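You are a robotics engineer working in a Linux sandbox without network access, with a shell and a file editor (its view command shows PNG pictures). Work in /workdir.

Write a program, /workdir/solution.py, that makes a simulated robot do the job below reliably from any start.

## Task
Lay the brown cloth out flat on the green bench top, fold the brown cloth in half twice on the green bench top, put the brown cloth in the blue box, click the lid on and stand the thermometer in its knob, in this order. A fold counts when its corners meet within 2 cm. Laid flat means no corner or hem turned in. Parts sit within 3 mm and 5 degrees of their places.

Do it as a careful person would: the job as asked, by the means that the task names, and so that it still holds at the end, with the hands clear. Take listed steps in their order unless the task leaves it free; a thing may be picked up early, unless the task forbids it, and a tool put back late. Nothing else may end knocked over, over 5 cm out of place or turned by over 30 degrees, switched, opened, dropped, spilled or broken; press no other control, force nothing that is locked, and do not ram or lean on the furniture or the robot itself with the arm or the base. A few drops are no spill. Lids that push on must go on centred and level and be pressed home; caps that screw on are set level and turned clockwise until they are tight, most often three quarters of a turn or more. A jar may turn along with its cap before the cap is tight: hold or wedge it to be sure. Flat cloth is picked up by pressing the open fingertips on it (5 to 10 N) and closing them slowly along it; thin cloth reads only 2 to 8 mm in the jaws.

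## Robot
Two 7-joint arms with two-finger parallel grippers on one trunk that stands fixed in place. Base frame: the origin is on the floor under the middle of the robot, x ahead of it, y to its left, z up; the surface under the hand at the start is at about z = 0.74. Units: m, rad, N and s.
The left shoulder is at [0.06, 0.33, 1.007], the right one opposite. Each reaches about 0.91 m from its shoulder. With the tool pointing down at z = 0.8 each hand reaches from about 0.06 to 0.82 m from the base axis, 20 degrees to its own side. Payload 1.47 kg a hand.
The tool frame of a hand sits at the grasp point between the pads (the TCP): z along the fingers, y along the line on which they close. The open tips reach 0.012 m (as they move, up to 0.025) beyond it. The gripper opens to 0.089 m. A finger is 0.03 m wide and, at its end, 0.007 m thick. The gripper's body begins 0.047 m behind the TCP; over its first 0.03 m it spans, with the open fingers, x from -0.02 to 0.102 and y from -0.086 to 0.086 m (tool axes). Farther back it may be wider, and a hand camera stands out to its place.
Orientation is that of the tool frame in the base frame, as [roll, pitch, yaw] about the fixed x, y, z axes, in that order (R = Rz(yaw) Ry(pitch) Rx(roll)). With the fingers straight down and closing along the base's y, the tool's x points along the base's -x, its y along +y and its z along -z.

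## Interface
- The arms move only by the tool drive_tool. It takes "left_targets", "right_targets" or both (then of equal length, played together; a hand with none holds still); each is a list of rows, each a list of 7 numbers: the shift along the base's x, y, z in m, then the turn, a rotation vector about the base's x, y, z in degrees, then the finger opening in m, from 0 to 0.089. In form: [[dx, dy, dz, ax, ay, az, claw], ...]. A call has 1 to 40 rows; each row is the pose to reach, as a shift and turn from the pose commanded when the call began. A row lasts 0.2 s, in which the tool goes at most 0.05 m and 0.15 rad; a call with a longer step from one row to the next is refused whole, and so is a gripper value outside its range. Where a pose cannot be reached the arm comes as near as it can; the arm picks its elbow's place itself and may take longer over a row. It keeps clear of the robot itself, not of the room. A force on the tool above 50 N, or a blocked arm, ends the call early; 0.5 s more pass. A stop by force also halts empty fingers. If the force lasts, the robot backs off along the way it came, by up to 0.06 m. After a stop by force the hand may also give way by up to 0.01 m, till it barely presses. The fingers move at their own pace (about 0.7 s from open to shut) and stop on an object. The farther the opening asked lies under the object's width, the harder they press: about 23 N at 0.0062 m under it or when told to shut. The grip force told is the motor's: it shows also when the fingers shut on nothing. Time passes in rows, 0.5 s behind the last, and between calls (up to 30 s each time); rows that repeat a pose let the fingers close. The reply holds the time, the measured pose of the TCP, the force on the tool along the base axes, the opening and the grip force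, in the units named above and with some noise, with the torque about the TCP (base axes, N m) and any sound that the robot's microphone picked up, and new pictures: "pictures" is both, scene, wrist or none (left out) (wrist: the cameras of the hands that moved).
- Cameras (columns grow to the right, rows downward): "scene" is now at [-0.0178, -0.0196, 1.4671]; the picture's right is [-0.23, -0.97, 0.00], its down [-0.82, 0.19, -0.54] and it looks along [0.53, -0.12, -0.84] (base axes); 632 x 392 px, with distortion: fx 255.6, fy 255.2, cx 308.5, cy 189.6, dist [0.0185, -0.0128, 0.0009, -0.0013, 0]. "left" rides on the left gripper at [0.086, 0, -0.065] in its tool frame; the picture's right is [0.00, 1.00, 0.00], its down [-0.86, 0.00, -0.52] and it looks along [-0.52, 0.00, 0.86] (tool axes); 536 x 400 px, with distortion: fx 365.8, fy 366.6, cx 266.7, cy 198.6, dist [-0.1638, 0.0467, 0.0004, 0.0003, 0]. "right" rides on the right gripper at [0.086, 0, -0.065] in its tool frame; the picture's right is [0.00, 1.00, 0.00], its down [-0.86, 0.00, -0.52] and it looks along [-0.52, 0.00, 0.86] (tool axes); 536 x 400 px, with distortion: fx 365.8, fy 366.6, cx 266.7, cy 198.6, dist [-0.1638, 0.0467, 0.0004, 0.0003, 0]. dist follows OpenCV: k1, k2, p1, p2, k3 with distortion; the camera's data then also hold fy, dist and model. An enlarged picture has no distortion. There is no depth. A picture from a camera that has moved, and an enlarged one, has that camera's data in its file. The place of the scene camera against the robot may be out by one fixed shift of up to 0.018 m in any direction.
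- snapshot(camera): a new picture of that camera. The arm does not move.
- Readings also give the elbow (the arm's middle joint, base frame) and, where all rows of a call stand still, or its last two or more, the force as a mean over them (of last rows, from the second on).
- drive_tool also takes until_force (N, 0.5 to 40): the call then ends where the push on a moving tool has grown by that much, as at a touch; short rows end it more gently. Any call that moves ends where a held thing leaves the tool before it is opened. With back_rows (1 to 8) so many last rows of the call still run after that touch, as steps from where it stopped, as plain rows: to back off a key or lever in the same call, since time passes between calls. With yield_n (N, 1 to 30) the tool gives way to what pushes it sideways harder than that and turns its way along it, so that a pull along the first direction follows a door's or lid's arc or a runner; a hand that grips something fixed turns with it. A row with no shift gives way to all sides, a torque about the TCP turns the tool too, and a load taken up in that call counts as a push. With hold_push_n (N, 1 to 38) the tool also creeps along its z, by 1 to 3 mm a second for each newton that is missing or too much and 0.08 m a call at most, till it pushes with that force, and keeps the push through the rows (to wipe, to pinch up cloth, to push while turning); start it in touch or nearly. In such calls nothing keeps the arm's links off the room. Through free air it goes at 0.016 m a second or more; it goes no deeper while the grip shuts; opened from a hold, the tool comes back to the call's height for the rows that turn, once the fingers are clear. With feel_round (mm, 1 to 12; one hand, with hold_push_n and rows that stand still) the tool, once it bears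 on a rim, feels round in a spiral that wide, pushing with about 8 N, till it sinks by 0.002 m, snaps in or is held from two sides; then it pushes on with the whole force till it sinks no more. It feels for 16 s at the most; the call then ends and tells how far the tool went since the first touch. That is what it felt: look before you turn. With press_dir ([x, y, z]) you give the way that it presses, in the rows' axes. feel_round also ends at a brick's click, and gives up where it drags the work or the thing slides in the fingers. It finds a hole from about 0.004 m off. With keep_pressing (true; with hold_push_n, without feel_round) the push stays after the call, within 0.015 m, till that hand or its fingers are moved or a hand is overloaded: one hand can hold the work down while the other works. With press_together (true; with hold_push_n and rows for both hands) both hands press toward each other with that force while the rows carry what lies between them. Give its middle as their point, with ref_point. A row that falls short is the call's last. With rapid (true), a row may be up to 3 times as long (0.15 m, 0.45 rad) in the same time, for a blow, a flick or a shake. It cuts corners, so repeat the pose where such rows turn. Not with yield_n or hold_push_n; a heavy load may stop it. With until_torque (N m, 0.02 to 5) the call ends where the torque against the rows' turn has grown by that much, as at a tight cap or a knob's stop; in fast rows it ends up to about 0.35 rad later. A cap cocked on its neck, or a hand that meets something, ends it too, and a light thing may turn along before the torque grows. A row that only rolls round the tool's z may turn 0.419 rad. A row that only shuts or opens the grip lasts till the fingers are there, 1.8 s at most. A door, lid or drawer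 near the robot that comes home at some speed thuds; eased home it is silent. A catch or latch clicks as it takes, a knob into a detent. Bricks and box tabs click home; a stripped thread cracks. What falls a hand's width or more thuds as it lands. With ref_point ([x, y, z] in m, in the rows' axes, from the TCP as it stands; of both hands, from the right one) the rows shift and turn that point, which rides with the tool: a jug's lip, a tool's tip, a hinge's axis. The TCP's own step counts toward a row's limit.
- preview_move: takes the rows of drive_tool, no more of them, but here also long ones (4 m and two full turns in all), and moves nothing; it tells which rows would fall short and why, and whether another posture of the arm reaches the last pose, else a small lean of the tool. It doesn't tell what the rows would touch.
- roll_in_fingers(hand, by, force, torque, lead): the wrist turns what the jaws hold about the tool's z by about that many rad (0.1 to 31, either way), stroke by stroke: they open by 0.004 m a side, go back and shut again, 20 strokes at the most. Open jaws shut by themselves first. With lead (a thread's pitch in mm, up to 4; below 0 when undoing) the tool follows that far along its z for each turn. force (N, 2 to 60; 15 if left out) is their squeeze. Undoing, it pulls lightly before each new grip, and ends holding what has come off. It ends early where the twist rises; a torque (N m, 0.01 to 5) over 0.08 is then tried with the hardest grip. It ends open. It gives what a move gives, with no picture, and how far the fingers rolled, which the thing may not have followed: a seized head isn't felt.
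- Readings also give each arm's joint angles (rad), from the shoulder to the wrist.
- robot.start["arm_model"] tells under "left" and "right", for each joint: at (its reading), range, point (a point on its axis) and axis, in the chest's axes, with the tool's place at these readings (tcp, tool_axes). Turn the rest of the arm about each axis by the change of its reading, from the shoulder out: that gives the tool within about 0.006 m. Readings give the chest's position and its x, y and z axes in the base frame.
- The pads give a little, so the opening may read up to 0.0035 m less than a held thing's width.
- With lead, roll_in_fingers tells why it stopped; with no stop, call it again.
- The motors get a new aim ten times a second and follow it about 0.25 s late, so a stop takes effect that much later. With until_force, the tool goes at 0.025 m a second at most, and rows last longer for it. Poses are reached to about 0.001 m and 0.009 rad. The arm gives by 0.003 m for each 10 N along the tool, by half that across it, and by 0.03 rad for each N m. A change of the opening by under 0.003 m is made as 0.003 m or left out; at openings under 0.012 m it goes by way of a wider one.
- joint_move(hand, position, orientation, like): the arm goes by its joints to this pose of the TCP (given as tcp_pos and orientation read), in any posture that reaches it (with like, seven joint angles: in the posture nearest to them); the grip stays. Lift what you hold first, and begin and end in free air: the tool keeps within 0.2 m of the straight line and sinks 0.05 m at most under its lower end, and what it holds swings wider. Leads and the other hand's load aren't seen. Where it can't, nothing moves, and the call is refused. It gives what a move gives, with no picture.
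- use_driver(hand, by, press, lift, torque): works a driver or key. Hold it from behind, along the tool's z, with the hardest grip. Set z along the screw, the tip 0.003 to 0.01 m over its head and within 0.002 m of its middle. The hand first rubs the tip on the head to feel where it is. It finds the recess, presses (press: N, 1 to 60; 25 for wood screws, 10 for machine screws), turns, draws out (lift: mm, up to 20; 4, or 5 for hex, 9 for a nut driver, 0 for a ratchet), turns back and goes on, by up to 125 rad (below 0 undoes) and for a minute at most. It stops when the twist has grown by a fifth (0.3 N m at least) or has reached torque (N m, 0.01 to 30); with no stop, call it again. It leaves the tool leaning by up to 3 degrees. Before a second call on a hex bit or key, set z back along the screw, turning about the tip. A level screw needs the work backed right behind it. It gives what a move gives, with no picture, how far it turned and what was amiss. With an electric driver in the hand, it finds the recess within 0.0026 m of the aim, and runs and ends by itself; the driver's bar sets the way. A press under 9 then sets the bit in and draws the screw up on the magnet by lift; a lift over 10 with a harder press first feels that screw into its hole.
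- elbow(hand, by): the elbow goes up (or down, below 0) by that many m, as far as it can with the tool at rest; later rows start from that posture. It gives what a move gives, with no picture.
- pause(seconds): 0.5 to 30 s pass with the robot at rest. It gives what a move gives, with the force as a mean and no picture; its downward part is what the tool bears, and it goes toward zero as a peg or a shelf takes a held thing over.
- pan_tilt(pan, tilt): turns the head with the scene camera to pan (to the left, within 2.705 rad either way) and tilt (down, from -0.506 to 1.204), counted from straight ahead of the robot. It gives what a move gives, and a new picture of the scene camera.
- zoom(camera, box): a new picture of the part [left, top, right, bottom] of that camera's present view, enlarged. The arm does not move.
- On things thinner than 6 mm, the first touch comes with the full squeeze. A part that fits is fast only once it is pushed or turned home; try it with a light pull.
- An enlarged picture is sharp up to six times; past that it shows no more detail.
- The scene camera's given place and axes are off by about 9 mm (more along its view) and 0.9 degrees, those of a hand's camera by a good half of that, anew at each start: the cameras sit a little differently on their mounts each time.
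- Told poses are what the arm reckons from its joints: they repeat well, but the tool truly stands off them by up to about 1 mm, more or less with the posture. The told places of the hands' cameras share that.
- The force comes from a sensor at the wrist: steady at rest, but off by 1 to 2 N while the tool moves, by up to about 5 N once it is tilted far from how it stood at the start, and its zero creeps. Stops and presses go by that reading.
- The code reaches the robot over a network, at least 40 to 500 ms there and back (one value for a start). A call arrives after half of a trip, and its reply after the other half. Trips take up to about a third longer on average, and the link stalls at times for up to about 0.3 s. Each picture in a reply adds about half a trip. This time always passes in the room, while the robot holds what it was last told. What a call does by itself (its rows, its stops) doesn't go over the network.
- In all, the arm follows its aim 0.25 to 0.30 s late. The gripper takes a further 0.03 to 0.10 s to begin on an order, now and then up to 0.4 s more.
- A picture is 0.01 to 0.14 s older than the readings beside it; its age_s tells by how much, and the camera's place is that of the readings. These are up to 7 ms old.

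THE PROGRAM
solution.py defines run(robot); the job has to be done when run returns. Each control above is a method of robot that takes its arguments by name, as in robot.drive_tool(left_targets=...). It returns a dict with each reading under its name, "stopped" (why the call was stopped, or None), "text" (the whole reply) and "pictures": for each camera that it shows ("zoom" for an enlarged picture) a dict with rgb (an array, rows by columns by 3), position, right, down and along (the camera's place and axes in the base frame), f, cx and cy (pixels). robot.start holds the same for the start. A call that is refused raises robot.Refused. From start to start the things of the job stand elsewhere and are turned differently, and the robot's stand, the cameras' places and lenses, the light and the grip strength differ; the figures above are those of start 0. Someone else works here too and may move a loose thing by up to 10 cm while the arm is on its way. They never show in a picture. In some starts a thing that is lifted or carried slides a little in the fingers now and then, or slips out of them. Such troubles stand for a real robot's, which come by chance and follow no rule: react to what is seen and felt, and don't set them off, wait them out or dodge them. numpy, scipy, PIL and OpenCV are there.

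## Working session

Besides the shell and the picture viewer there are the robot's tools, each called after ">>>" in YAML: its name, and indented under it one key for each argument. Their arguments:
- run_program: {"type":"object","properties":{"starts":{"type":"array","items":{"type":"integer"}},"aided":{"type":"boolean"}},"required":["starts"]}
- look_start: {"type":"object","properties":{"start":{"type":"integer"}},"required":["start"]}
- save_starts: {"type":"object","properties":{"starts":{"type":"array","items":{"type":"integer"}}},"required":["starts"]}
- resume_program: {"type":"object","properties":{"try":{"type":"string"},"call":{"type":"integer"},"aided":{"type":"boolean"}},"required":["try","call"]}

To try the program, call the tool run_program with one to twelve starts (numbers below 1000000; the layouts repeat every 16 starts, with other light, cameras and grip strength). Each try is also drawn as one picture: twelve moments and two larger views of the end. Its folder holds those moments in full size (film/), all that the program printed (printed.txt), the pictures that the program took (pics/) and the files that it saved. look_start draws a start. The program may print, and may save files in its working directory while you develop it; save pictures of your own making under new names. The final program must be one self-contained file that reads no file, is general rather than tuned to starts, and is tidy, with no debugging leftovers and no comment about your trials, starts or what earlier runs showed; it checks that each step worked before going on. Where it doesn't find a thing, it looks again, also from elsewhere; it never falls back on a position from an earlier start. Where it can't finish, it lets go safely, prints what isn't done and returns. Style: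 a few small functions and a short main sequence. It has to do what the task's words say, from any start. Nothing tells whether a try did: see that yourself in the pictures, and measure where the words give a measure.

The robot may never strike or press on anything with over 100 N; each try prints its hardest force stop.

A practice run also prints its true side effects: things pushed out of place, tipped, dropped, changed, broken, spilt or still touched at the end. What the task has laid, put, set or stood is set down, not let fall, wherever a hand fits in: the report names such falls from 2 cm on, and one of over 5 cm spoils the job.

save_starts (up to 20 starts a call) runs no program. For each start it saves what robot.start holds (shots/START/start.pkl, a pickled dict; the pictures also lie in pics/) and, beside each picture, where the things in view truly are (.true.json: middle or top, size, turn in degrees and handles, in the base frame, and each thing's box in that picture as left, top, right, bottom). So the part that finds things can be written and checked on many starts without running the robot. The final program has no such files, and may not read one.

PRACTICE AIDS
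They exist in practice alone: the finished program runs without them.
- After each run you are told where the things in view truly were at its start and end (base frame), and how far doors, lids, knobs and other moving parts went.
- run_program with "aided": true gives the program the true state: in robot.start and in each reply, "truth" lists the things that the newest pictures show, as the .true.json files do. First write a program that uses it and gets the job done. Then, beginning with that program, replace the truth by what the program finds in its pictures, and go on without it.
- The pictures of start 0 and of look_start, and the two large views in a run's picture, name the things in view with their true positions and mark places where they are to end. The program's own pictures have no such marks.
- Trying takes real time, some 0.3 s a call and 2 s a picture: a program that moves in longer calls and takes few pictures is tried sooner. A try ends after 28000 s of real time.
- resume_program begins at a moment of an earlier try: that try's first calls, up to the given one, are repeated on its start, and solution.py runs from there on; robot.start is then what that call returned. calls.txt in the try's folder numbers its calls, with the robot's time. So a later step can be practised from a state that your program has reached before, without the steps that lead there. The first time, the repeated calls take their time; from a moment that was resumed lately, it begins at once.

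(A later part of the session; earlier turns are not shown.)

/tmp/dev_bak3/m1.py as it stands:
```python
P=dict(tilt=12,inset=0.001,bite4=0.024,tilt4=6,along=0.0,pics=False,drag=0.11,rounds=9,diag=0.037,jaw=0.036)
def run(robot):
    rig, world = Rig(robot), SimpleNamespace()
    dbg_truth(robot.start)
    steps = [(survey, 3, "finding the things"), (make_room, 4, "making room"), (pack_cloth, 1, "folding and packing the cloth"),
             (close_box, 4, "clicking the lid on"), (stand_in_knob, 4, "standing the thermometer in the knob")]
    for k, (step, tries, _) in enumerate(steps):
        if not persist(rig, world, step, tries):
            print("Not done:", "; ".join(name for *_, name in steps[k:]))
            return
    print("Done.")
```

View /workdir/pics/a.png

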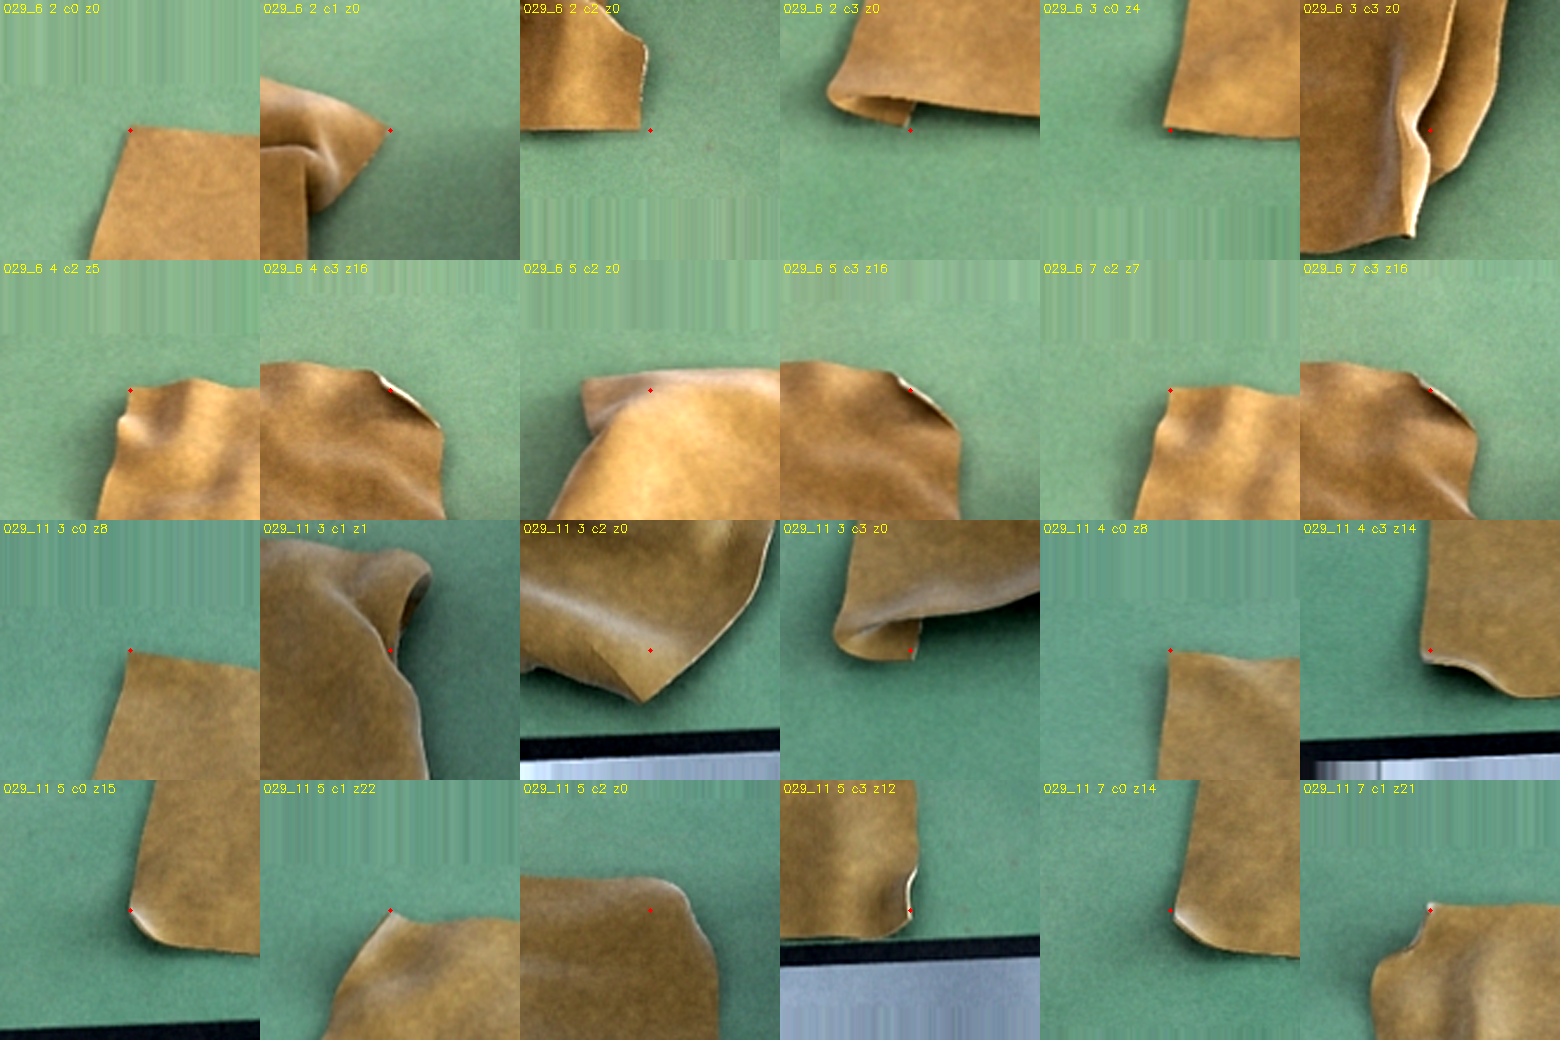

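```bash
cd /workdir && wc -l dev/*.py && cat dev/core.py
```

```text
   375 dev/cloth.py
   139 dev/cloth_old.py
   190 dev/core.py
    45 dev/dbg.py
    25 dev/e1.py
    12 dev/e10.py
     9 dev/e11.py
    23 dev/e12.py
    26 dev/e13.py
    30 dev/e2.py
    22 dev/e3.py
    33 dev/e4.py
    23 dev/e5.py
    27 dev/e6.py
    27 dev/e7.py
    20 dev/e8.py
    40 dev/e9.py
   114 dev/job.py
    33 dev/kin.py
    67 dev/lib0.py
   141 dev/lid.py
    11 dev/m1.py
    11 dev/m2.py
    18 dev/off.py
    97 dev/outline.py
   142 dev/survey.py
    29 dev/t_cal.py
    30 dev/t_cal2.py
    13 dev/t_tips.py
   167 dev/thermo.py
   142 dev/vision.py
    17 dev/x1.py
  2098 total
import itertools
import re
import cv2
import numpy as np
from types import SimpleNamespace
from scipy.ndimage import gaussian_filter1d, maximum_filter1d
from scipy.optimize import least_squares
from scipy.spatial.transform import Rotation as Rot

BENCH = 0.74
SIDE = {"left": 1, "right": -1}          # the sign of y on each hand's own side
SHOULDER = {hand: np.array([0.06, 0.33 * sign]) for hand, sign in SIDE.items()}
OPEN = 0.089
UP = np.array([0, 0, 1.0])
HOME_JOINTS = [0.6, -0.75, -0.6, 2.15, -0.4, 1.6, -1.5]
DOWN = Rot.from_euler("xyz", [np.pi, 0, np.pi])


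class Failed(Exception):
    """A step could not be done."""


def unit(v):
    return np.asarray(v, float) / np.linalg.norm(v)


def heading(v):
    return np.degrees(np.arctan2(v[1], v[0]))


def direction(angle):
    return np.array([np.cos(np.radians(angle)), np.sin(np.radians(angle))])


def across(v):
    return np.array([-v[1], v[0]])


def wrapped(angle, period=360):
    return (angle + period / 2) % period - period / 2


def at(xy, z):
    return np.array([xy[0], xy[1], z], float)


# ------------------------------------------------------------------ motion

class Pose:
    """A hand's place, yaw (0: camera toward the robot), lean of the fingers (degrees along x, y) and opening."""

    def __init__(self, pos, yaw, lean=(0, 0), grip=OPEN):
        self.pos, self.yaw, self.lean, self.grip = np.array(pos, float), yaw, np.array(lean, float), grip

    def but(self, **changes):
        return Pose(**{**vars(self), **changes})

    def moved(self, shift, **changes):
        return self.but(pos=self.pos + shift, **changes)

    def toward(self, other, part):
        return Pose(**{k: v + part * (vars(other)[k] - v) for k, v in vars(self).items()})

    @property
    def rot(self):
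        swing = Rot.from_rotvec([self.lean[1], -self.lean[0], 0], degrees=True)
        return swing * Rot.from_euler("z", self.yaw, degrees=True) * DOWN

    def point(self, local):
        """Where a point given in the tool's axes is."""
        return self.pos + self.rot.apply(local)

    def placing(self, local, goal):
        """This pose shifted so that a point given in the tool's axes is at the goal."""
        return self.moved(goal - self.point(local))


def leaning(point, yaw, lean, grip, depth):
    """The pose with this point so far beyond the TCP, the fingers leaning by so much toward the camera's side."""
    return Pose(point, yaw, lean * direction(yaw + 180), grip).placing([0, 0, depth], point)


def wrist_yaw(hand, yaw):
    """The same yaw, within the range through which this wrist turns freely."""
    middle = 150 * SIDE[hand]
    return wrapped(yaw - middle) + middle


def pose_of(hand, pos, rot, grip=OPEN):
    z = rot.apply([0, 0, 1])
    lean = z[:2] / max(np.linalg.norm(z[:2]), 1e-9) * np.degrees(np.arctan2(np.linalg.norm(z[:2]), -z[2]))
    twist = Pose(pos, 0, lean).rot.inv() * rot
    return Pose(pos, wrist_yaw(hand, -np.degrees(twist.as_rotvec()[2])), lean, grip)


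class Rig:
    """Moves the hands through absolute poses, takes pictures and keeps the newest readings."""

    def __init__(self, robot):
        self.robot, self.last, self.sounds = robot, robot.start, []
        self.grip = {hand: OPEN for hand in SIDE}
        self.mounts = {camera: np.zeros(6) for camera in ("left", "right", "scene")}

    def call(self, name, **args):
        self.last = {**self.last, **getattr(self.robot, name)(**args)}
        self.sounds += [line for line in self.last["text"].splitlines() if line.startswith("heard")]
        dbg_call(self, name, args)  #DBG
        return self.last

    def pose(self, hand):
        rot = Rot.from_euler("xyz", self.last[hand + "_orientation"])
        return pose_of(hand, self.last[hand + "_tcp_pos"], rot, self.grip[hand])

    def force(self, hand):
        return np.array(self.last[hand + "_contact_force"], float)

    def width(self, hand):
        return self.last[hand + "_grip_width"]

    def steps(self, paths, step, turn):
        """Cuts equally long lists of poses, one for each hand, into short steps; the present poses come first."""
        paths = {h: [self.pose(h)] + (p if isinstance(p, list) else [p]) for h, p in paths.items()}
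        steps = [{h: p[0] for h, p in paths.items()}]
        for k in range(1, len(next(iter(paths.values())))):
            legs = {h: (p[k - 1], p[k]) for h, p in paths.items()}
            count = int(max(1 + max(np.linalg.norm(b.pos - a.pos) / step,
                                    np.radians(abs(b.yaw - a.yaw) + np.linalg.norm(b.lean - a.lean)) / turn)
                            for a, b in legs.values()))
            steps += [{h: a.toward(b, (i + 1) / count) for h, (a, b) in legs.items()} for i in range(count)]
        return steps

    def targets(self, steps):
        return {h + "_targets": [self.row(origin, s[h]) for s in steps[1:]] for h, origin in steps[0].items()}

    def move(self, paths, step=0.04, turn=0.14, rest=0, **options):
        """Moves the hands through their poses; gives the reason if it is stopped."""
        steps = self.steps(paths, step, turn)
        steps += steps[-1:] * rest
        for first in range(0, len(steps) - 1, 40):
            part = steps[first:first + 41]
            self.grip.update({h: p.grip for h, p in part[-1].items()})
            if self.call("drive_tool", **self.targets(part), **options)["stopped"]:
                break
        return self.last["stopped"]

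    def reaches(self, paths):
        """Whether the arms could follow these paths."""
        text = self.robot.preview_move(**self.targets(self.steps(paths, 0.15, 0.8)))["text"]
        dbg("   PREVIEW", text[:300].replace("\n", " "))  #DBG
        return all(float(short) < 0.004 for short in re.findall(r"short by ([\d.]+) m", text))

    @staticmethod
    def row(origin, pose):
        turn = (pose.rot * origin.rot.inv()).as_rotvec(degrees=True)
        return [float(v) for v in (*(pose.pos - origin.pos), *turn, np.clip(pose.grip, 0, OPEN))]

    def home(self, hand):
        return Pose([0.35, 0.44 * SIDE[hand], 1.1], 90 * SIDE[hand])

    def reset_posture(self, hand):
        goal = self.home(hand)
        self.call("joint_move", hand=hand, position=goal.pos.tolist(),
                  orientation=goal.rot.as_euler("xyz").tolist(), like=HOME_JOINTS)

    def look(self, camera):
        return View(self.call("snapshot", camera=camera)["pictures"][camera], camera, self.mounts[camera])

    def zoom(self, view, points):
        """An enlarged picture of the part of a present view that shows these points."""
        pixels, size = view.pixels(points), view.rgb.shape[1::-1]
        low, high = np.clip(pixels.min(0), 0, np.subtract(size, 40)), np.clip(pixels.max(0), 40, size)
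        picture = self.call("zoom", camera=view.camera, box=[int(v) for v in (*low, *high)])["pictures"]["zoom"]
        return View(picture, view.camera, self.mounts[view.camera])

    def go(self, paths, **options):
        """A move that has to arrive."""
        if self.move(paths, **options):
            raise Failed("a move was cut short: " + self.last["stopped"])
        for hand, path in paths.items():
            if np.linalg.norm(self.pose(hand).pos - (path[-1] if isinstance(path, list) else path).pos) > 0.018:
                raise Failed("the %s hand fell short of its aim" % hand)

    def park(self, *hands):
        """Raises the hands and takes them out of the scene camera's view, in their home posture."""
        now = {h: self.pose(h) for h in hands or SIDE}
        self.move({h: [p.but(pos=at(p.pos, max(p.pos[2], 0.93))), self.home(h)] for h, p in now.items()}, step=0.048)
        for hand in now:
            if np.abs(np.subtract(self.last[hand + "_joint angles"], HOME_JOINTS)).max() > 0.6:
                self.reset_posture(hand)
```

```bash
cd /workdir && cat dev/cloth.py
```

```text
# ------------------------------------------------------------------ handling the cloth

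CLOTH = 0.32
TIP = 0.025            # how far nearly shut fingertips reach beyond the TCP
HEAP = 0.55 * CLOTH ** 2    # under this area the cloth is a heap


def see_cloth(rig, world):
    """The cloth's shape in an enlarged scene picture."""
    scene = rig.look("scene")
    found = blobs(scene.mask("brown") & grown(scene.region([at(p, BENCH) for p in world.bench]), 8), 100)
    if not found:
        raise Failed("the cloth is not in view")
    points = scene.on_plane(found[0], BENCH)
    view = rig.zoom(scene, [at(p, BENCH) for d in range(0, 360, 90) for p in points + 0.025 * direction(d)])
    cloth = shape_of(view, cloth_outline(view))
    dbg_cloth(); dbg_save("cloth", (view, cloth.line, TRUTH.get("brown cloth")))  #DBG
    dbg("   SEEN sides", cloth.sides, "blunt %.4f dent %.4f bulge %.4f area %.3f" % (cloth.blunt, cloth.dent, cloth.bulge, cloth.area / CLOTH ** 2))  #DBG
    return cloth


def footprint(pose):
    """The hand and its camera, seen from above, as points round their outline."""
    half = 0.048 + pose.grip / 2
    shape = [(-0.04, -0.03), (-0.02, -half), (0.02, -half), (0.112, -0.025), (0.112, 0.025), (0.02, half),
             (-0.02, half), (-0.04, 0.03)]
    return pose.rot.apply([(x, y, -0.07) for x, y in shape])[:, :2] + pose.pos[:2]


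def nip(point, closing, jaw=0.036, turn=0.0, slide=(0, 0), again=(0, 0), plies=2):
    """A pinch: where, along which line and how wide; how the hand is to turn later, slides as it shuts and shifts
    for another try; and how many plies it has to catch."""
    return SimpleNamespace(point=point, closing=closing, jaw=jaw, turn=turn, slide=np.array(slide, float),
                           again=np.array(again, float), plies=plies, aside=np.zeros(3), pose=None)


def aim(world, nips):
    """Gives each pinch its pose, turned off its line no more than clearance needs; returns a cost."""
    box = solid("box", world.box)
    options = []
    for hand, n in nips.items():
        options.append([])
        for off, flip in itertools.product((0, 15, -15, 30, -30, 45, -45, 90), (90, -90)):
            pose = Pose(at(n.point, BENCH + TIP), wrist_yaw(hand, heading(n.closing) + flip + off), grip=n.jaw)
            twist = max(abs(yaw - 150 * SIDE[hand]) for yaw in (pose.yaw, pose.yaw + n.turn))
            cost = abs(off) / 45 + abs(pose.yaw + n.turn - 90 * SIDE[hand]) / 400 + max(0, twist - 160) / 5
            room = min(gap(footprint(p), box) for p in (pose, pose.moved(n.aside)))
            options[-1].append((cost + 200 * max(0, 0.012 - room), pose, footprint(pose.moved(n.aside))))

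    def total(choice):
        near = gap(choice[0][2], choice[1][2]) if len(choice) > 1 else 1
        return sum(c[0] for c in choice) + 200 * max(0, 0.012 - near)

    best = min(itertools.product(*options), key=total)
    for n, (_, pose, _) in zip(nips.values(), best):
        n.pose = pose
    return total(best)


def press(rig, strokes, force):
    """Keeps the fingertips pressed down while each hand goes through its (x shift, y shift, opening) rows."""
    rig.call("drive_tool", hold_push_n=force, press_dir=[0, 0, -1],
             pictures="wrist" if P.get("pics") else "none",  #DBG
             **{h + "_targets": [[float(x), float(y), 0, 0, 0, 0, float(g)] for x, y, g in rows]
                for h, rows in strokes.items()})
    rig.grip.update({h: rows[-1][2] for h, rows in strokes.items()})


def holds(rig, hand, plies=1):
    return rig.width(hand) > 0.00082 * plies


def above(hand, pose):
    """The pose from which the hand comes down to this one."""
    pos = at(pose.pos, 0.92)
    return pose.but(pos=pos, lean=max(pose.lean, reach_lean(hand, pos), key=np.linalg.norm))


def hover(rig, nips, cloth=None):
    """Brings the hands over their pinches; makes sure that the cloth, if given, still lies as it was seen."""
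    rig.go({h: [above(h, n.pose), n.pose.moved([0, 0, 0.04])] for h, n in nips.items()})
    if cloth:
        scene = rig.look("scene")
        known = grown(scene.region([at(p, BENCH) for p in cloth.line]), 3)
        near = scene.region(slab(np.r_[cloth.line.mean(0), 0], CLOTH + 0.15, BENCH))
        stray = grown(scene.mask("brown") & near & ~known, -1).sum()
        dbg("   stray", stray); dbg_cloth("hover")  #DBG
        if stray > 40:
            raise Failed("the cloth has been moved")


def pinch(rig, nips, tries=3):
    """Presses the open fingertips on the cloth, closes them along it and lifts; tries again where too little stays."""
    grips = {h: (n.pose, n.slide) for h, n in nips.items()}
    for force in (8, 10, 10)[:tries]:
        rig.go({h: [pose.moved(dz * UP) for dz in (0.025, 0.005)] for h, (pose, _) in grips.items()}, step=0.012)
        press(rig, {h: [(0, 0, pose.grip)] * 7 for h, (pose, _) in grips.items()}, force)
        count = 12 if any(slide.any() for _, slide in grips.values()) else 7
        press(rig, {h: [(*(k * slide), (1 - k) * pose.grip) for k in np.r_[1:count + 1, count] / count]
                    for h, (pose, slide) in grips.items()}, force)
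        rig.move({h: rig.pose(h).moved(0.02 * UP) for h in grips}, step=0.012, rest=1,
                 pictures="wrist" if P.get("pics") else "none",  #DBG
                 )
        grips = {h: (pose.moved(at(slide + nips[h].again, 0), grip=pose.grip + 0.006), np.zeros(2))
                 for h, (pose, slide) in grips.items() if not holds(rig, h, nips[h].plies)}
        if not grips:
            return
    raise Failed("the fingers do not catch the cloth")


class Hang:
    """The cloth hanging from the hands that have pinched it; it is moved by the middle between their fingertips."""

    def __init__(self, rig, nips, turn=0.0):
        self.rig, self.nips, self.turn = rig, nips, turn
        self.yaws = {h: rig.pose(h).yaw for h in nips}
        self.middle = np.mean(self.tips(), axis=0)
        self.sides = {h: heading(tip - self.middle) for h, tip in zip(nips, self.tips())}
        self.half = max(np.linalg.norm(self.tips()[0] - self.middle) - 0.002, 0)

    def tips(self):
        return [self.rig.pose(h).point([0, 0, TIP])[:2] for h in self.nips]

    def poses(self, xy, z, part=1.0, trail=(0, 0)):
        """The hands' poses with this part of the turn made, the fingers leaning by at least `trail`."""
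        poses = {}
        for hand, n in self.nips.items():
            tip = at(xy + self.half * direction(self.sides[hand] + part * self.turn), z)
            lean = reach_lean(hand, tip + [0, 0, TIP])
            if np.any(trail):
                lean = lean + trail * max(0, 1 - lean @ trail / (trail @ trail))
            poses[hand] = Pose(tip, self.yaws[hand] + part * n.turn, lean, 0.0).placing([0, 0, TIP], tip)
        return poses

    def through(self, *steps, **options):
        """Moves through these steps; tells whether every hand still holds the cloth."""
        poses = [self.poses(*step) for step in steps]
        self.rig.go({h: [p[h] for p in poses] for h in self.nips}, **options,
                    pictures="both" if P.get("pics") else "none",  #DBG
                    )
        return all(holds(self.rig, h) for h in self.nips)

    def lift(self, goal, z):
        """Lifts straight up at first, then goes on toward the goal while it turns."""
        low = min(z - 0.04, BENCH + 0.14)
        return self.through(*[(self.middle + k * (goal - self.middle), low + min(1, 1.5 * k) * (z - low), k)
                              for k in (0, 0.25, 0.5, 0.75, 1)], step=0.025, rest=2)

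    def tauten(self, xy, z, widest):
        """Draws the hands apart till the cloth between them is taut."""
        self.half = max(widest, self.half + 0.006)
        self.rig.move(self.poses(xy, z), step=0.005, until_force=2.5)
        self.half = np.linalg.norm(np.subtract(*self.tips())) / 2 - 0.002
        dbg("half", self.half)  #DBG

    def lay(self, start, end, length, lean=0):
        """Sweeps the lower edge onto the bench at `start`, so that it trails, and lays the rest down toward `end`."""
        way, drag = unit(end - start), np.linalg.norm(end - start) - length
        sweep = min(0.035, drag / 2)
        return self.through((start + way * 0.005, BENCH + length + 0.003), (start + way * 2.4 * sweep, BENCH + length - sweep),
                            (end - way * 0.035, BENCH + 0.022, 1, -lean * way), (end, BENCH + 0.007, 1, -lean * way), step=0.02)


def hang_and_lay(rig, nips, turn, end, way, length, drag, widest, lean=0):
    """Lifts the pinched cloth till it hangs, turns it, and lays it along `way` with the held edge ending at `end`."""
    hang, top = Hang(rig, nips, turn), BENCH + length + 0.035
    while drag > 0.03 and any(stretch_of(h, p.pos) > 0.755 for h, p in hang.poses(end - way * (length + drag), top).items()):
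        drag -= 0.01
    start = end - way * (length + drag)
    if hang.lift(start, top):
        hang.tauten(start, top, widest)
    if not all(holds(rig, h) for h in nips): dbg("LOST")  #DBG
    if P.get("hang"): rig.zoom(rig.look("scene"), [at(start + [dx, dy], z) for dx in (-0.05, 0.05) for dy in (-0.2, 0.2) for z in (BENCH, top + 0.03)]); dbg_cloth()  #DBG
    hang.lay(start, end, length, lean=lean)


def smooth_out(rig, nips):
    """Undoes the pinches: the fingers open while they press lightly and draw the cloth outward."""
    down = {h: rig.pose(h).but(pos=at(rig.pose(h).pos, BENCH + TIP)) for h in nips}
    outward = {h: -Rot.from_euler("z", n.turn, degrees=True).apply(at(n.inward * (n.jaw / 2 + 0.002), 0)) for h, n in nips.items()}
    rig.go({h: [down[h]] + [down[h].moved(k * outward[h], grip=min(1, 0.2 + k) * n.jaw) for k in np.arange(1, 7) / 6]
            for h, n in nips.items()}, step=0.006, rest=1)
    dbg("   smooth", [rig.force(h)[2] for h in nips])  #DBG
    rig.go({h: rig.pose(h).moved(0.06 * UP) for h in nips}, step=0.02)


def slip_off(rig, shifts):
    """Opens the fingers a little and draws them off the standing crease, so that it falls their way."""
    poses = {h: rig.pose(h).but(grip=0.018) for h in shifts}
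    rig.go(poses, rest=2,
           pictures="wrist" if P.get("pics") else "none",  #DBG
           )
    rig.go({h: [p.moved(at(shifts[h], 0.004)), p.moved(at(shifts[h], 0.06))] for h, p in poses.items()}, step=0.012)


# ------------------------------------------------------------------ spreading and folding

def corner_nip(tip, hem, slide):
    """A pinch on the diagonal of a free corner."""
    inward = unit(tip.ahead + tip.behind)
    n = nip(tip.pos + P["diag"] * inward, across(inward), P["jaw"], slide=slide * P["jaw"] / 2 * inward, again=0.004 * inward)
    n.hem, n.inward, n.free = hem, inward, True
    return n


def hem_nip(edge, hem, inward, slide):
    """A pinch just inside a hem, closing along it."""
    n = nip(edge + 0.014 * inward, hem, 0.04, slide=slide * 0.012 * hem, again=0.012 * inward)
    n.hem, n.inward, n.free = hem, hem, False
    return n


def heap_ends(cloth):
    """Pairs of pinches at tips of a heap, each with how unlike the two ends of one hem they look."""
    line, hull = cloth.line, cv2.convexHull(np.float32(cloth.line))

    def end(tip, sense):
        if tip.doubt < 1 and abs(tip.ahead @ tip.behind) < 0.45:
            return corner_nip(tip, tip.ahead if sense > 0 else tip.behind, False)
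        before, edge, after = (line[(tip.index + sense * k) % len(line)] for k in (10, 20, 30))
        return hem_nip(edge, unit(after - before), sense * across(unit(after - before)), False)

    for a, b in itertools.permutations(cloth.tips, 2):
        between = np.arange(a.index, a.index + (b.index - a.index) % len(line)) % len(line)
        notch = max(cv2.pointPolygonTest(hull, (float(x), float(y)), True) for x, y in line[between])
        if len(between) * SPACING < 0.45:
            yield (min(a.doubt, 1.8) + min(b.doubt, 1.8) + 8 * abs(len(between) * SPACING - 0.29) + 60 * notch
                   + 6 * cloth.rough[between].mean(), end(a, 1), end(b, -1))


def square_ends(cloth):
    """Pairs of pinches on each side of a spread cloth, with a cost: a sound hem opposite a tucked one costs least."""
    square, runs = square_round(cloth), np.arange(0, FULL, 0.005)

    def nearest(corner, hem):
        distances = np.linalg.norm((corner + runs[:, None] * hem)[:, None] - cloth.line, axis=2)
        return distances.min(1), distances.argmin(1)

    def end(corner, hem, inward):
        for tip in cloth.tips:
            if np.linalg.norm(tip.pos - corner) < 0.016 and tip.doubt < 1.5 and unit(tip.ahead + tip.behind) @ unit(hem + inward) > 0.95:
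                return tip.doubt / 2, corner_nip(tip, hem, True)
        depth, index = nearest(corner, hem)
        costs = {k: 0.5 + 8 * runs[k] + 80 * depth[k - 7:k + 5].max() + 2 * cloth.rough[index[k - 6:k + 6]].mean() for k in range(7, 28)}
        k = min(costs, key=costs.get)
        return costs[k], hem_nip(cloth.line[index[k]], hem, inward, True)

    hems = [unit(square[k - 3] - square[k]) for k in range(4)]
    lacks = [min(nearest(corner, hem)[0].mean(), 0.03) for corner, hem in zip(square, hems)]
    for k, hem in enumerate(hems):
        (first, a), (second, b) = end(square[k], hem, across(hem)), end(square[k - 3], -hem, across(hem))
        yield first + second + 80 * (lacks[k] - lacks[k - 2]), a, b


def hem_plans(world, cloth):
    """Ways to take the cloth by both ends of one hem, as (cost, pinches, turn, way), the likeliest first."""
    pairs = [(cost + 4, a, b) for cost, a, b in heap_ends(cloth)] + (list(square_ends(cloth)) if cloth.area > HEAP else [])
    plans = []
    for cost, *ends in pairs:
        cost += sum(world.shun for n in ends for p in world.let_go if np.linalg.norm(n.point - p) < 0.05)
        span = ends[0].point - ends[1].point
        if np.linalg.norm(span) < 0.08:
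            continue
        for hands, way in ((("left", "right"), -1), (("right", "left"), 1)):
            nips = {h: SimpleNamespace(**vars(n)) for h, n in zip(hands, ends)}
            turn = wrapped(90 - heading(nips["left"].point - nips["right"].point))
            for h, n in nips.items():
                n.turn = turn + wrapped(-90 * SIDE[h] - heading(n.hem) - turn)
            if np.linalg.norm(span) < 0.175:
                first = int(ends[1].free > ends[0].free)
                nips[hands[first]].aside = at((0.2 * unit(span) - span) * (1 - 2 * first), 0.02)
            reach = max(stretch_of(h, n.point) for h, n in nips.items())
            if abs(turn) < 115 and reach < 0.715:
                plans.append((cost + reach + abs(turn) / 300, nips, turn, np.array([way, 0.0])))
    plans = [(cost + aim(world, nips), nips, *rest) for cost, nips, *rest in sorted(plans, key=lambda p: p[0])[:6]]
    return sorted(plans, key=lambda p: p[0])


def fetch(rig, world, cloth):
    """Takes a cloth that offers no hem at its middle, by feel, and lays it down at the work place."""
    point = cloth.line.mean(0)
    hand = min(SIDE, key=lambda h: stretch_of(h, point))
    nips = {hand: nip(point, across(point - SHOULDER[hand]), 0.05)}
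    aim(world, nips)
    pose = nips[hand].pose.but(lean=reach_lean(hand, at(point, BENCH))).placing([0, 0, TIP], at(point, BENCH))
    rig.go({hand: [above(hand, pose), pose.moved(0.12 * UP)]})
    rig.move({hand: pose}, step=0.01, until_force=4)
    nips[hand].pose = rig.pose(hand)
    pinch(rig, nips)
    hang = Hang(rig, nips)
    hang.through((hang.middle, BENCH + 0.38), (world.middle + [0.12, 0], BENCH + 0.36), (world.middle - [0.1, 0], BENCH + 0.02))
    slip_off(rig, {hand: np.zeros(2)})


def spread_once(rig, world, cloth):
    """Hangs the cloth from a hem and lays it out."""
    plans = hem_plans(world, cloth)
    dbg("plans", [(round(c, 2), n["left"].point, n["right"].point, int(t), w[0]) for c, n, t, w in plans[:3]])  #DBG
    for _, nips, turn, way in plans:
        if any(n.aside.any() for n in nips.values()) or rig.reaches(
                {h: [above(h, n.pose), n.pose] for h, n in nips.items()}):
            break
    else:
        return fetch(rig, world, cloth)
    dbg("   TAKE", {h: (n.point, n.jaw, int(n.turn)) for h, n in nips.items()}, way)  #DBG
    for group in [{h: n} for h, n in nips.items() if n.aside.any()] + [{h: n for h, n in nips.items() if not n.aside.any()}]:
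        hover(rig, group, cloth)
        pinch(rig, group)
        cloth = None
        for hand, n in group.items():
            if n.aside.any():
                rig.go({hand: rig.pose(hand).moved(n.aside)}, step=0.02)
    hang_and_lay(rig, nips, turn, world.middle + way * 0.125, way, 0.28, P["drag"], 0.125 if all(n.free for n in nips.values()) else 0.14)
    smooth_out(rig, nips)


def side_middles(cloth, toward):
    """The middles of the cloth's side that faces this way, and of the opposite one."""
    middles = (cloth.corners + np.roll(cloth.corners, -1, 0)) / 2
    first = np.argmax((middles - cloth.middle) @ toward / np.linalg.norm(middles - cloth.middle, axis=1))
    return middles[first], middles[first - 2]


def first_fold(rig, world, cloth):
    """Lifts the cloth by its middle line, so that the halves hang together, and lays them down."""
    left, right = side_middles(cloth, [0, 1])
    bar, way = unit(left - right), direction(120)
    turn = wrapped(30 - heading(bar))
    nips = {hand: nip(end - 0.016 * SIDE[hand] * bar - P["off"] * across(bar), across(bar), 0.036, turn)
            for hand, end in zip(SIDE, (left, right))}
    aim(world, nips)
    hover(rig, nips, cloth)
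    pinch(rig, nips)
    hang_and_lay(rig, nips, turn, world.middle + way * 0.055, way, 0.14, 0.05, 0.0, lean=25)
    slip_off(rig, {h: 0.035 * way for h in SIDE})


def second_fold(rig, world, cloth):
    """The same across the first fold; one corner of the right fingertips takes the lower layer where it shows."""
    crease, hems = side_middles(cloth, direction(120))
    bar, way = unit(crease - hems), np.array([-1.0, 0])
    turn = wrapped(90 - heading(bar))
    nips = {"left": nip(crease - 0.013 * bar, across(bar), 0.04, turn),
            "right": nip(hems, across(bar), 0.04, turn, again=-0.003 * bar, plies=4)}
    nips["left"].pose = Pose(at(nips["left"].point, BENCH + TIP), wrist_yaw("left", heading(bar) + 180), grip=0.04)
    nips["right"].pose = Pose([0, 0, 0], wrist_yaw("right", heading(bar)), P["tilt"] * bar, 0.04).placing(
        [0.015, 0, TIP], at(hems + P["inset"] * bar, BENCH))
    hover(rig, nips, cloth)
    if P.get("pics"): rig.look("right")  #DBG
    pinch(rig, nips)
    hang_and_lay(rig, nips, turn, world.middle + way * 0.05, way, 0.14, 0.05, 0.0, lean=25)
    slip_off(rig, {h: 0.035 * way for h in SIDE})


def box_cloth(rig, world, cloth):
    """Takes the folded cloth by its second crease and draws it over the rim into the box.

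    One finger holds the layers down while the other pushes the crease toward it, so that all of them arch up."""
    locate(rig, world, "box")
    crease, hems = side_middles(cloth, [-1, 0])
    inward, way = unit(hems - crease), direction(wrapped(world.box[2], 90) - 90)
    bite, jaw = P["bite4"], P["bite4"] + 0.012
    nips = {"right": nip(crease + (bite - jaw / 2) * inward, inward, jaw, wrapped(heading(-way) - heading(inward)),
                         slide=jaw / 2 * inward, plies=4)}
    aim(world, nips)
    n = nips["right"]
    n.pose = n.pose.but(lean=6 * inward).placing([0, 0, TIP], at(n.point, BENCH + 0.0025))
    hover(rig, nips, cloth)
    pinch(rig, nips, tries=1)
    hang, middle = Hang(rig, nips), world.box[:2]
    hang.lift(middle - 0.2 * way, BENCH + 0.18)
    hang.through((middle - 0.06 * way, BENCH + 0.15), (middle + 0.02 * way, BENCH + 0.11),
                 (middle + (0.096 - bite) * way, BENCH + BOX_FILL + 0.012), step=0.02)
    slip_off(rig, {"right": 0.012 * way})
```

```bash
cd /workdir && cat dev/outline.py dev/job.py dev/m1.py
```

```text
# ------------------------------------------------------------------ the cloth's outline

SPACING = 0.002
FULL = 0.325           # the side of the flat cloth's outline


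def cloth_outline(view):
    """The cloth's outline on the bench, counter-clockwise, a point every SPACING; None if it isn't in view."""
    found = blobs(grown(grown(view.mask("brown"), 2), -2), 300)
    if not found:
        return None
    line = view.on_plane(sharpen(view, found[0], (1, -1, 0)), BENCH + 0.002)
    line = gaussian_filter1d(line, 1.5, axis=0, mode="wrap")
    if cv2.contourArea(np.float32(line), oriented=True) < 0:
        line = line[::-1]
    line = np.vstack([line, line[:1]])
    run = np.r_[0, np.cumsum(np.linalg.norm(np.diff(line, axis=0), axis=1))]
    return np.column_stack([np.interp(np.arange(0, run[-1], SPACING), run, c) for c in line.T])


def bend(line, span):
    """The left turn, in degrees, between the chords to `span` points behind and ahead."""
    behind, ahead = line - np.roll(line, span, 0), np.roll(line, -span, 0) - line
    return wrapped(heading(ahead.T) - heading(behind.T))


def roughness(view, line):
    """For each outline point, how strongly the shading changes just inside it: about 0 on flat cloth, 1 on folds."""
    shade = np.log(cv2.GaussianBlur(view.rgb[..., 0].astype(np.float32), (0, 0), 1.5) + 4)
    scale = view.lens[0, 0] / np.linalg.norm(view.pos - at(line.mean(0), BENCH)) / 1000
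    creases = np.hypot(*np.gradient(shade)) * scale * grown(view.mask("brown"), -4)
    chord = np.roll(line, -5, 0) - np.roll(line, 5, 0)
    inward = across(chord.T).T / np.maximum(np.linalg.norm(chord, axis=1, keepdims=True), 1e-6)
    samples = []
    for depth in np.arange(0.004, 0.026, 0.002):
        where = view.pixels(np.column_stack([line + depth * inward, np.full(len(line), BENCH)])).astype(np.float32)
        samples.append(cv2.remap(creases.astype(np.float32), where[None, :, 0], where[None, :, 1], cv2.INTER_LINEAR)[0])
    return np.minimum(gaussian_filter1d(np.max(samples, axis=0), 3, mode="wrap") / 0.08, 1)


def tips(line, rough):
    """The outline's outward tips, each with its two edges' directions and how unlike a free corner it looks."""
    turning = bend(line, 8)
    found = []
    for i in np.flatnonzero((turning > 30) & (turning == maximum_filter1d(turning, 17, mode="wrap"))):
        point = lambda k: line[(i + k) % len(line)]
        ahead, behind = unit(point(14) - point(3)), unit(point(-14) - point(-3))
        angle = np.degrees(np.arccos(ahead @ behind))
        crooked = sum(np.degrees(np.arccos(np.clip(unit(point(24 * s) - point(13 * s)) @ e, -1, 1)))
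                      for s, e in ((1, ahead), (-1, behind)))
        doubt = abs(angle - 90) / 45 + min(crooked, 60) / 120 + 1.5 * rough[np.arange(i - 15, i + 16) % len(line)].mean()
        found.append(SimpleNamespace(index=i, pos=point(0), ahead=ahead, behind=behind, doubt=doubt))
    return found


def quadrangle(line):
    """The four-sided figure that the outline's straight stretches make, counter-clockwise."""
    rough = cv2.boxPoints(cv2.minAreaRect(np.float32(line))).astype(float)
    rough = rough[np.argsort(heading((rough - rough.mean(0)).T))]
    sides = []
    for a, b in zip(rough, np.roll(rough, -1, 0)):
        along, inward = (line - a) @ (b - a) / np.sum((b - a) ** 2), (line - a) @ across(unit(b - a))
        near = line[(abs(along - 0.5) < 0.42) & (inward < 0.04)]
        if len(near) < 10:
            return rough
        fit = cv2.fitLine(np.float32(near * 1000), cv2.DIST_HUBER, 1.5, 0.01, 0.01)[:, 0]
        sides.append(np.r_[across(fit[:2]), across(fit[:2]) @ fit[2:] / 1000])
    pairs = np.stack([np.roll(sides, 1, 0), sides], 1)
    return np.linalg.solve(pairs[..., :2], pairs[..., 2:])[..., 0]


def shape_of(view, line):
    """The cloth as it lies: its outline, the fitted corners, and how well it fills that figure."""
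    corners = quadrangle(line)
    sides = np.linalg.norm(np.roll(corners, -1, 0) - corners, axis=1)
    off = np.array([cv2.pointPolygonTest(np.float32(corners), (float(x), float(y)), True) for x, y in line])
    blunt = np.array([np.linalg.norm(line - c, axis=1).min() for c in corners])
    rough = roughness(view, line)
    return SimpleNamespace(line=line, rough=rough, tips=tips(line, rough), corners=corners, sides=sides, middle=corners.mean(0),
                           blunt=blunt.max(), dent=off.max(), bulge=-off.min(), area=cv2.contourArea(np.float32(line)))


def square_round(cloth):
    """The corners of the full-size square that holds the outline and runs along most of its smooth stretches."""
    tangents = heading((np.roll(cloth.line, -4, 0) - np.roll(cloth.line, 4, 0)).T)

    def two_sides(angle):
        run = cloth.line @ direction(angle)
        weight = (1 - 0.7 * cloth.rough) * (abs(wrapped(tangents - angle + 90, 180)) < 20)
        middles = np.linspace(run.max() - FULL / 2, run.min() + FULL / 2, 60)
        scores = np.exp(-((abs(run - middles[:, None]) - FULL / 2) / 0.005) ** 2) @ weight
        return scores.max(), middles[scores.argmax()] * direction(angle)

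    fits = np.array([two_sides(angle) for angle in range(180)], object).reshape(2, 90, 2).sum(0)
    angle = np.argmax(fits[:, 0])
    return slab(np.r_[fits[angle, 1], angle], FULL, 0)[:, :2]

# ------------------------------------------------------------------ the job

def work_place(world):
    """The middle of a square for the spread cloth, beside the box and clear of the stand."""
    middle = np.array([max(0.35, world.bench[:, 0].min() + 0.035), world.box[1] + 0.2]) + CLOTH / 2
    for _ in range(5):
        middle[0] += 0.01 * (gap(slab(np.r_[middle, 0], CLOTH, 0), solid("stand", world.stand)) < 0.035)
    return middle


def free_place(world, start, outline, obstacles):
    """The place nearest to the start at which outline(place) is on the bench, clear of (obstacle, distance) pairs."""
    def cost(place):
        crowded = sum(max(0, distance - gap(outline(place), obstacle)) for obstacle, distance in obstacles)
        return 50 * crowded + np.linalg.norm(place[:2] - start[:2]) + abs(place[2] - start[2]) / 1000

    places = [start + [dx, dy, turn] for dx in np.arange(-0.12, 0.2, 0.02) for dy in np.arange(0, 0.4, 0.02)
              for turn in {0, -wrapped(start[2], 90)}]
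    return min((p for p in places if inset(world, outline(p)).min() > 0.005 and 0.24 < stretch_of("left", p) < 0.7), key=cost)


def make_room(rig, world):
    """Moves the thermometer and the lid aside where they are in the cloth's way."""
    world.middle = work_place(world)
    locate(rig, world, "lid")
    stand, thermometer = small_things(rig, world)
    swept = slab(np.r_[world.middle, 0], (CLOTH + 0.24, CLOTH + 0.06), 0)
    if gap(thermometer, swept) < 0:
        hand, seen = find_thermometer(rig, world, "left")
        place = free_place(world, np.r_[seen.middle[:2], 0], lambda p: rings(at(p, 0), [(0, 0.05)]),
                           [(swept, 0.04), (stand, 0.015), (solid("lid", world.lid), 0.015)])
        move_thermometer(rig, world, hand, seen, place, upright=False)
        stand, thermometer = small_things(rig, world)
        if gap(thermometer, swept) < 0:
            raise Failed("the thermometer is still in the way")
    needed = slab(np.r_[world.middle + [0.02, 0], 0], CLOTH + 0.12, 0)
    if gap(solid("lid", world.lid), needed) < 0:
        place = free_place(world, world.lid, lambda p: solid("lid", p), [(needed, 0.015), (stand, 0.025), (thermometer, 0.025)])
        dbg("lid to", place)  #DBG
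        shift_lid(rig, world, place)
        if gap(solid("lid", world.lid), needed) < -0.03:
            raise Failed("the lid is still in the way")


def folds_shown(cloth, slack=0.0):
    """How many neat folds the outline shows: 0 for the flat cloth, -1 for none of these."""
    short, long = sorted((cloth.sides[::2], cloth.sides[1::2]), key=sum)
    if abs(cloth.sides - FULL).max() < 0.012 + slack:
        return 0 if max(cloth.blunt, cloth.dent, cloth.bulge / 2) < 0.008 + slack else -1
    if abs(short - 0.159).max() < 0.014 + slack and max(cloth.dent, cloth.bulge) < 0.015 + slack:
        if abs(long - FULL).max() < 0.017 + slack:
            return 1
        if long.max() < 0.178 + slack:
            return 2
    return -1


def in_box(rig, world):
    """Whether the cloth shows inside the box and nowhere else."""
    scene = rig.look("scene")
    view = rig.zoom(scene, solid("box", world.box, 0.06))
    dbg_cloth(); dbg_save("boxed", (view, world.box, TRUTH.get("brown cloth")))  #DBG
    brown, mouth = grown(view.mask("brown"), -2), view.region(slab(world.box, 0.222, BENCH + BOX_RIM))
    return brown[mouth].mean() > 0.15 and (brown & ~mouth & bench_mask(view, world)).sum() < 50


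def pack_cloth(rig, world):
    """Spreads the cloth, folds it twice and lays it in the box; spreads it anew where a fold doesn't come out neat."""
    folds, area, world.let_go = -1, 0, []
    for k in range(P["rounds"]):
        cloth = see_cloth(rig, world)
        shown = folds_shown(cloth, 0.001 * np.clip(k - 5, 0, 10))
        folds = shown if shown <= folds + 1 else -1
        world.shun, area = 0.1 if cloth.area > area + 0.002 else 1.0, cloth.area
        dbg("STAGE", folds, "real %d" % (_time.time() - _T0)); dbg_state(rig, world)  #DBG
        try:
            {-1: spread_once, 0: first_fold, 1: second_fold, 2: box_cloth}[folds](rig, world, cloth)
        except Failed as trouble:
            dbg("FAILED", trouble)  #DBG
            let_go(rig)
        world.let_go = [rig.pose(hand).pos[:2] for hand in SIDE]
        rig.park()
        if folds == 2 and in_box(rig, world):
            return
    raise Failed("the cloth does not come out neat")


def let_go(rig):
    """Lowers what the hands still hold till it rests, and opens the fingers."""
    shut = [hand for hand in SIDE if rig.grip[hand] == 0]
    lowered = {hand: rig.pose(hand).but(pos=at(rig.pose(hand).pos, BENCH + TIP)) for hand in shut if holds(rig, hand)}
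    if lowered:
        rig.move(lowered, step=0.01, until_force=3)
    if shut:
        rig.move({hand: rig.pose(hand).but(grip=rig.width(hand) + 0.025) for hand in shut}, rest=2)


def persist(rig, world, step, tries):
    """Does a step, starting it over where it fails; tells whether it got done."""
    for _ in range(tries):
        try:
            step(rig, world)
            rig.park()
            dbg("DONE", step.__name__, "real %d" % (_time.time() - _T0)); dbg_state(rig, world)  #DBG
            return True
        except (Failed, rig.robot.Refused) as trouble:
            print("Trouble:", trouble)
            dbg("FAILED", trouble)  #DBG
            let_go(rig)
            rig.park()
    return False


P=dict(tilt=12,inset=0.001,bite4=0.034,off=0.003,pics=False,drag=0.11,rounds=11,diag=0.037,jaw=0.036)
def run(robot):
    rig, world = Rig(robot), SimpleNamespace()
    dbg_truth(robot.start)
    steps = [(survey, 3, "finding the things"), (make_room, 4, "making room"), (pack_cloth, 1, "folding and packing the cloth"),
             (close_box, 4, "clicking the lid on"), (stand_in_knob, 4, "standing the thermometer in the knob")]
    for k, (step, tries, _) in enumerate(steps):
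        if not persist(rig, world, step, tries):
            print("Not done:", "; ".join(name for *_, name in steps[k:]))
            return
    print("Done.")
```

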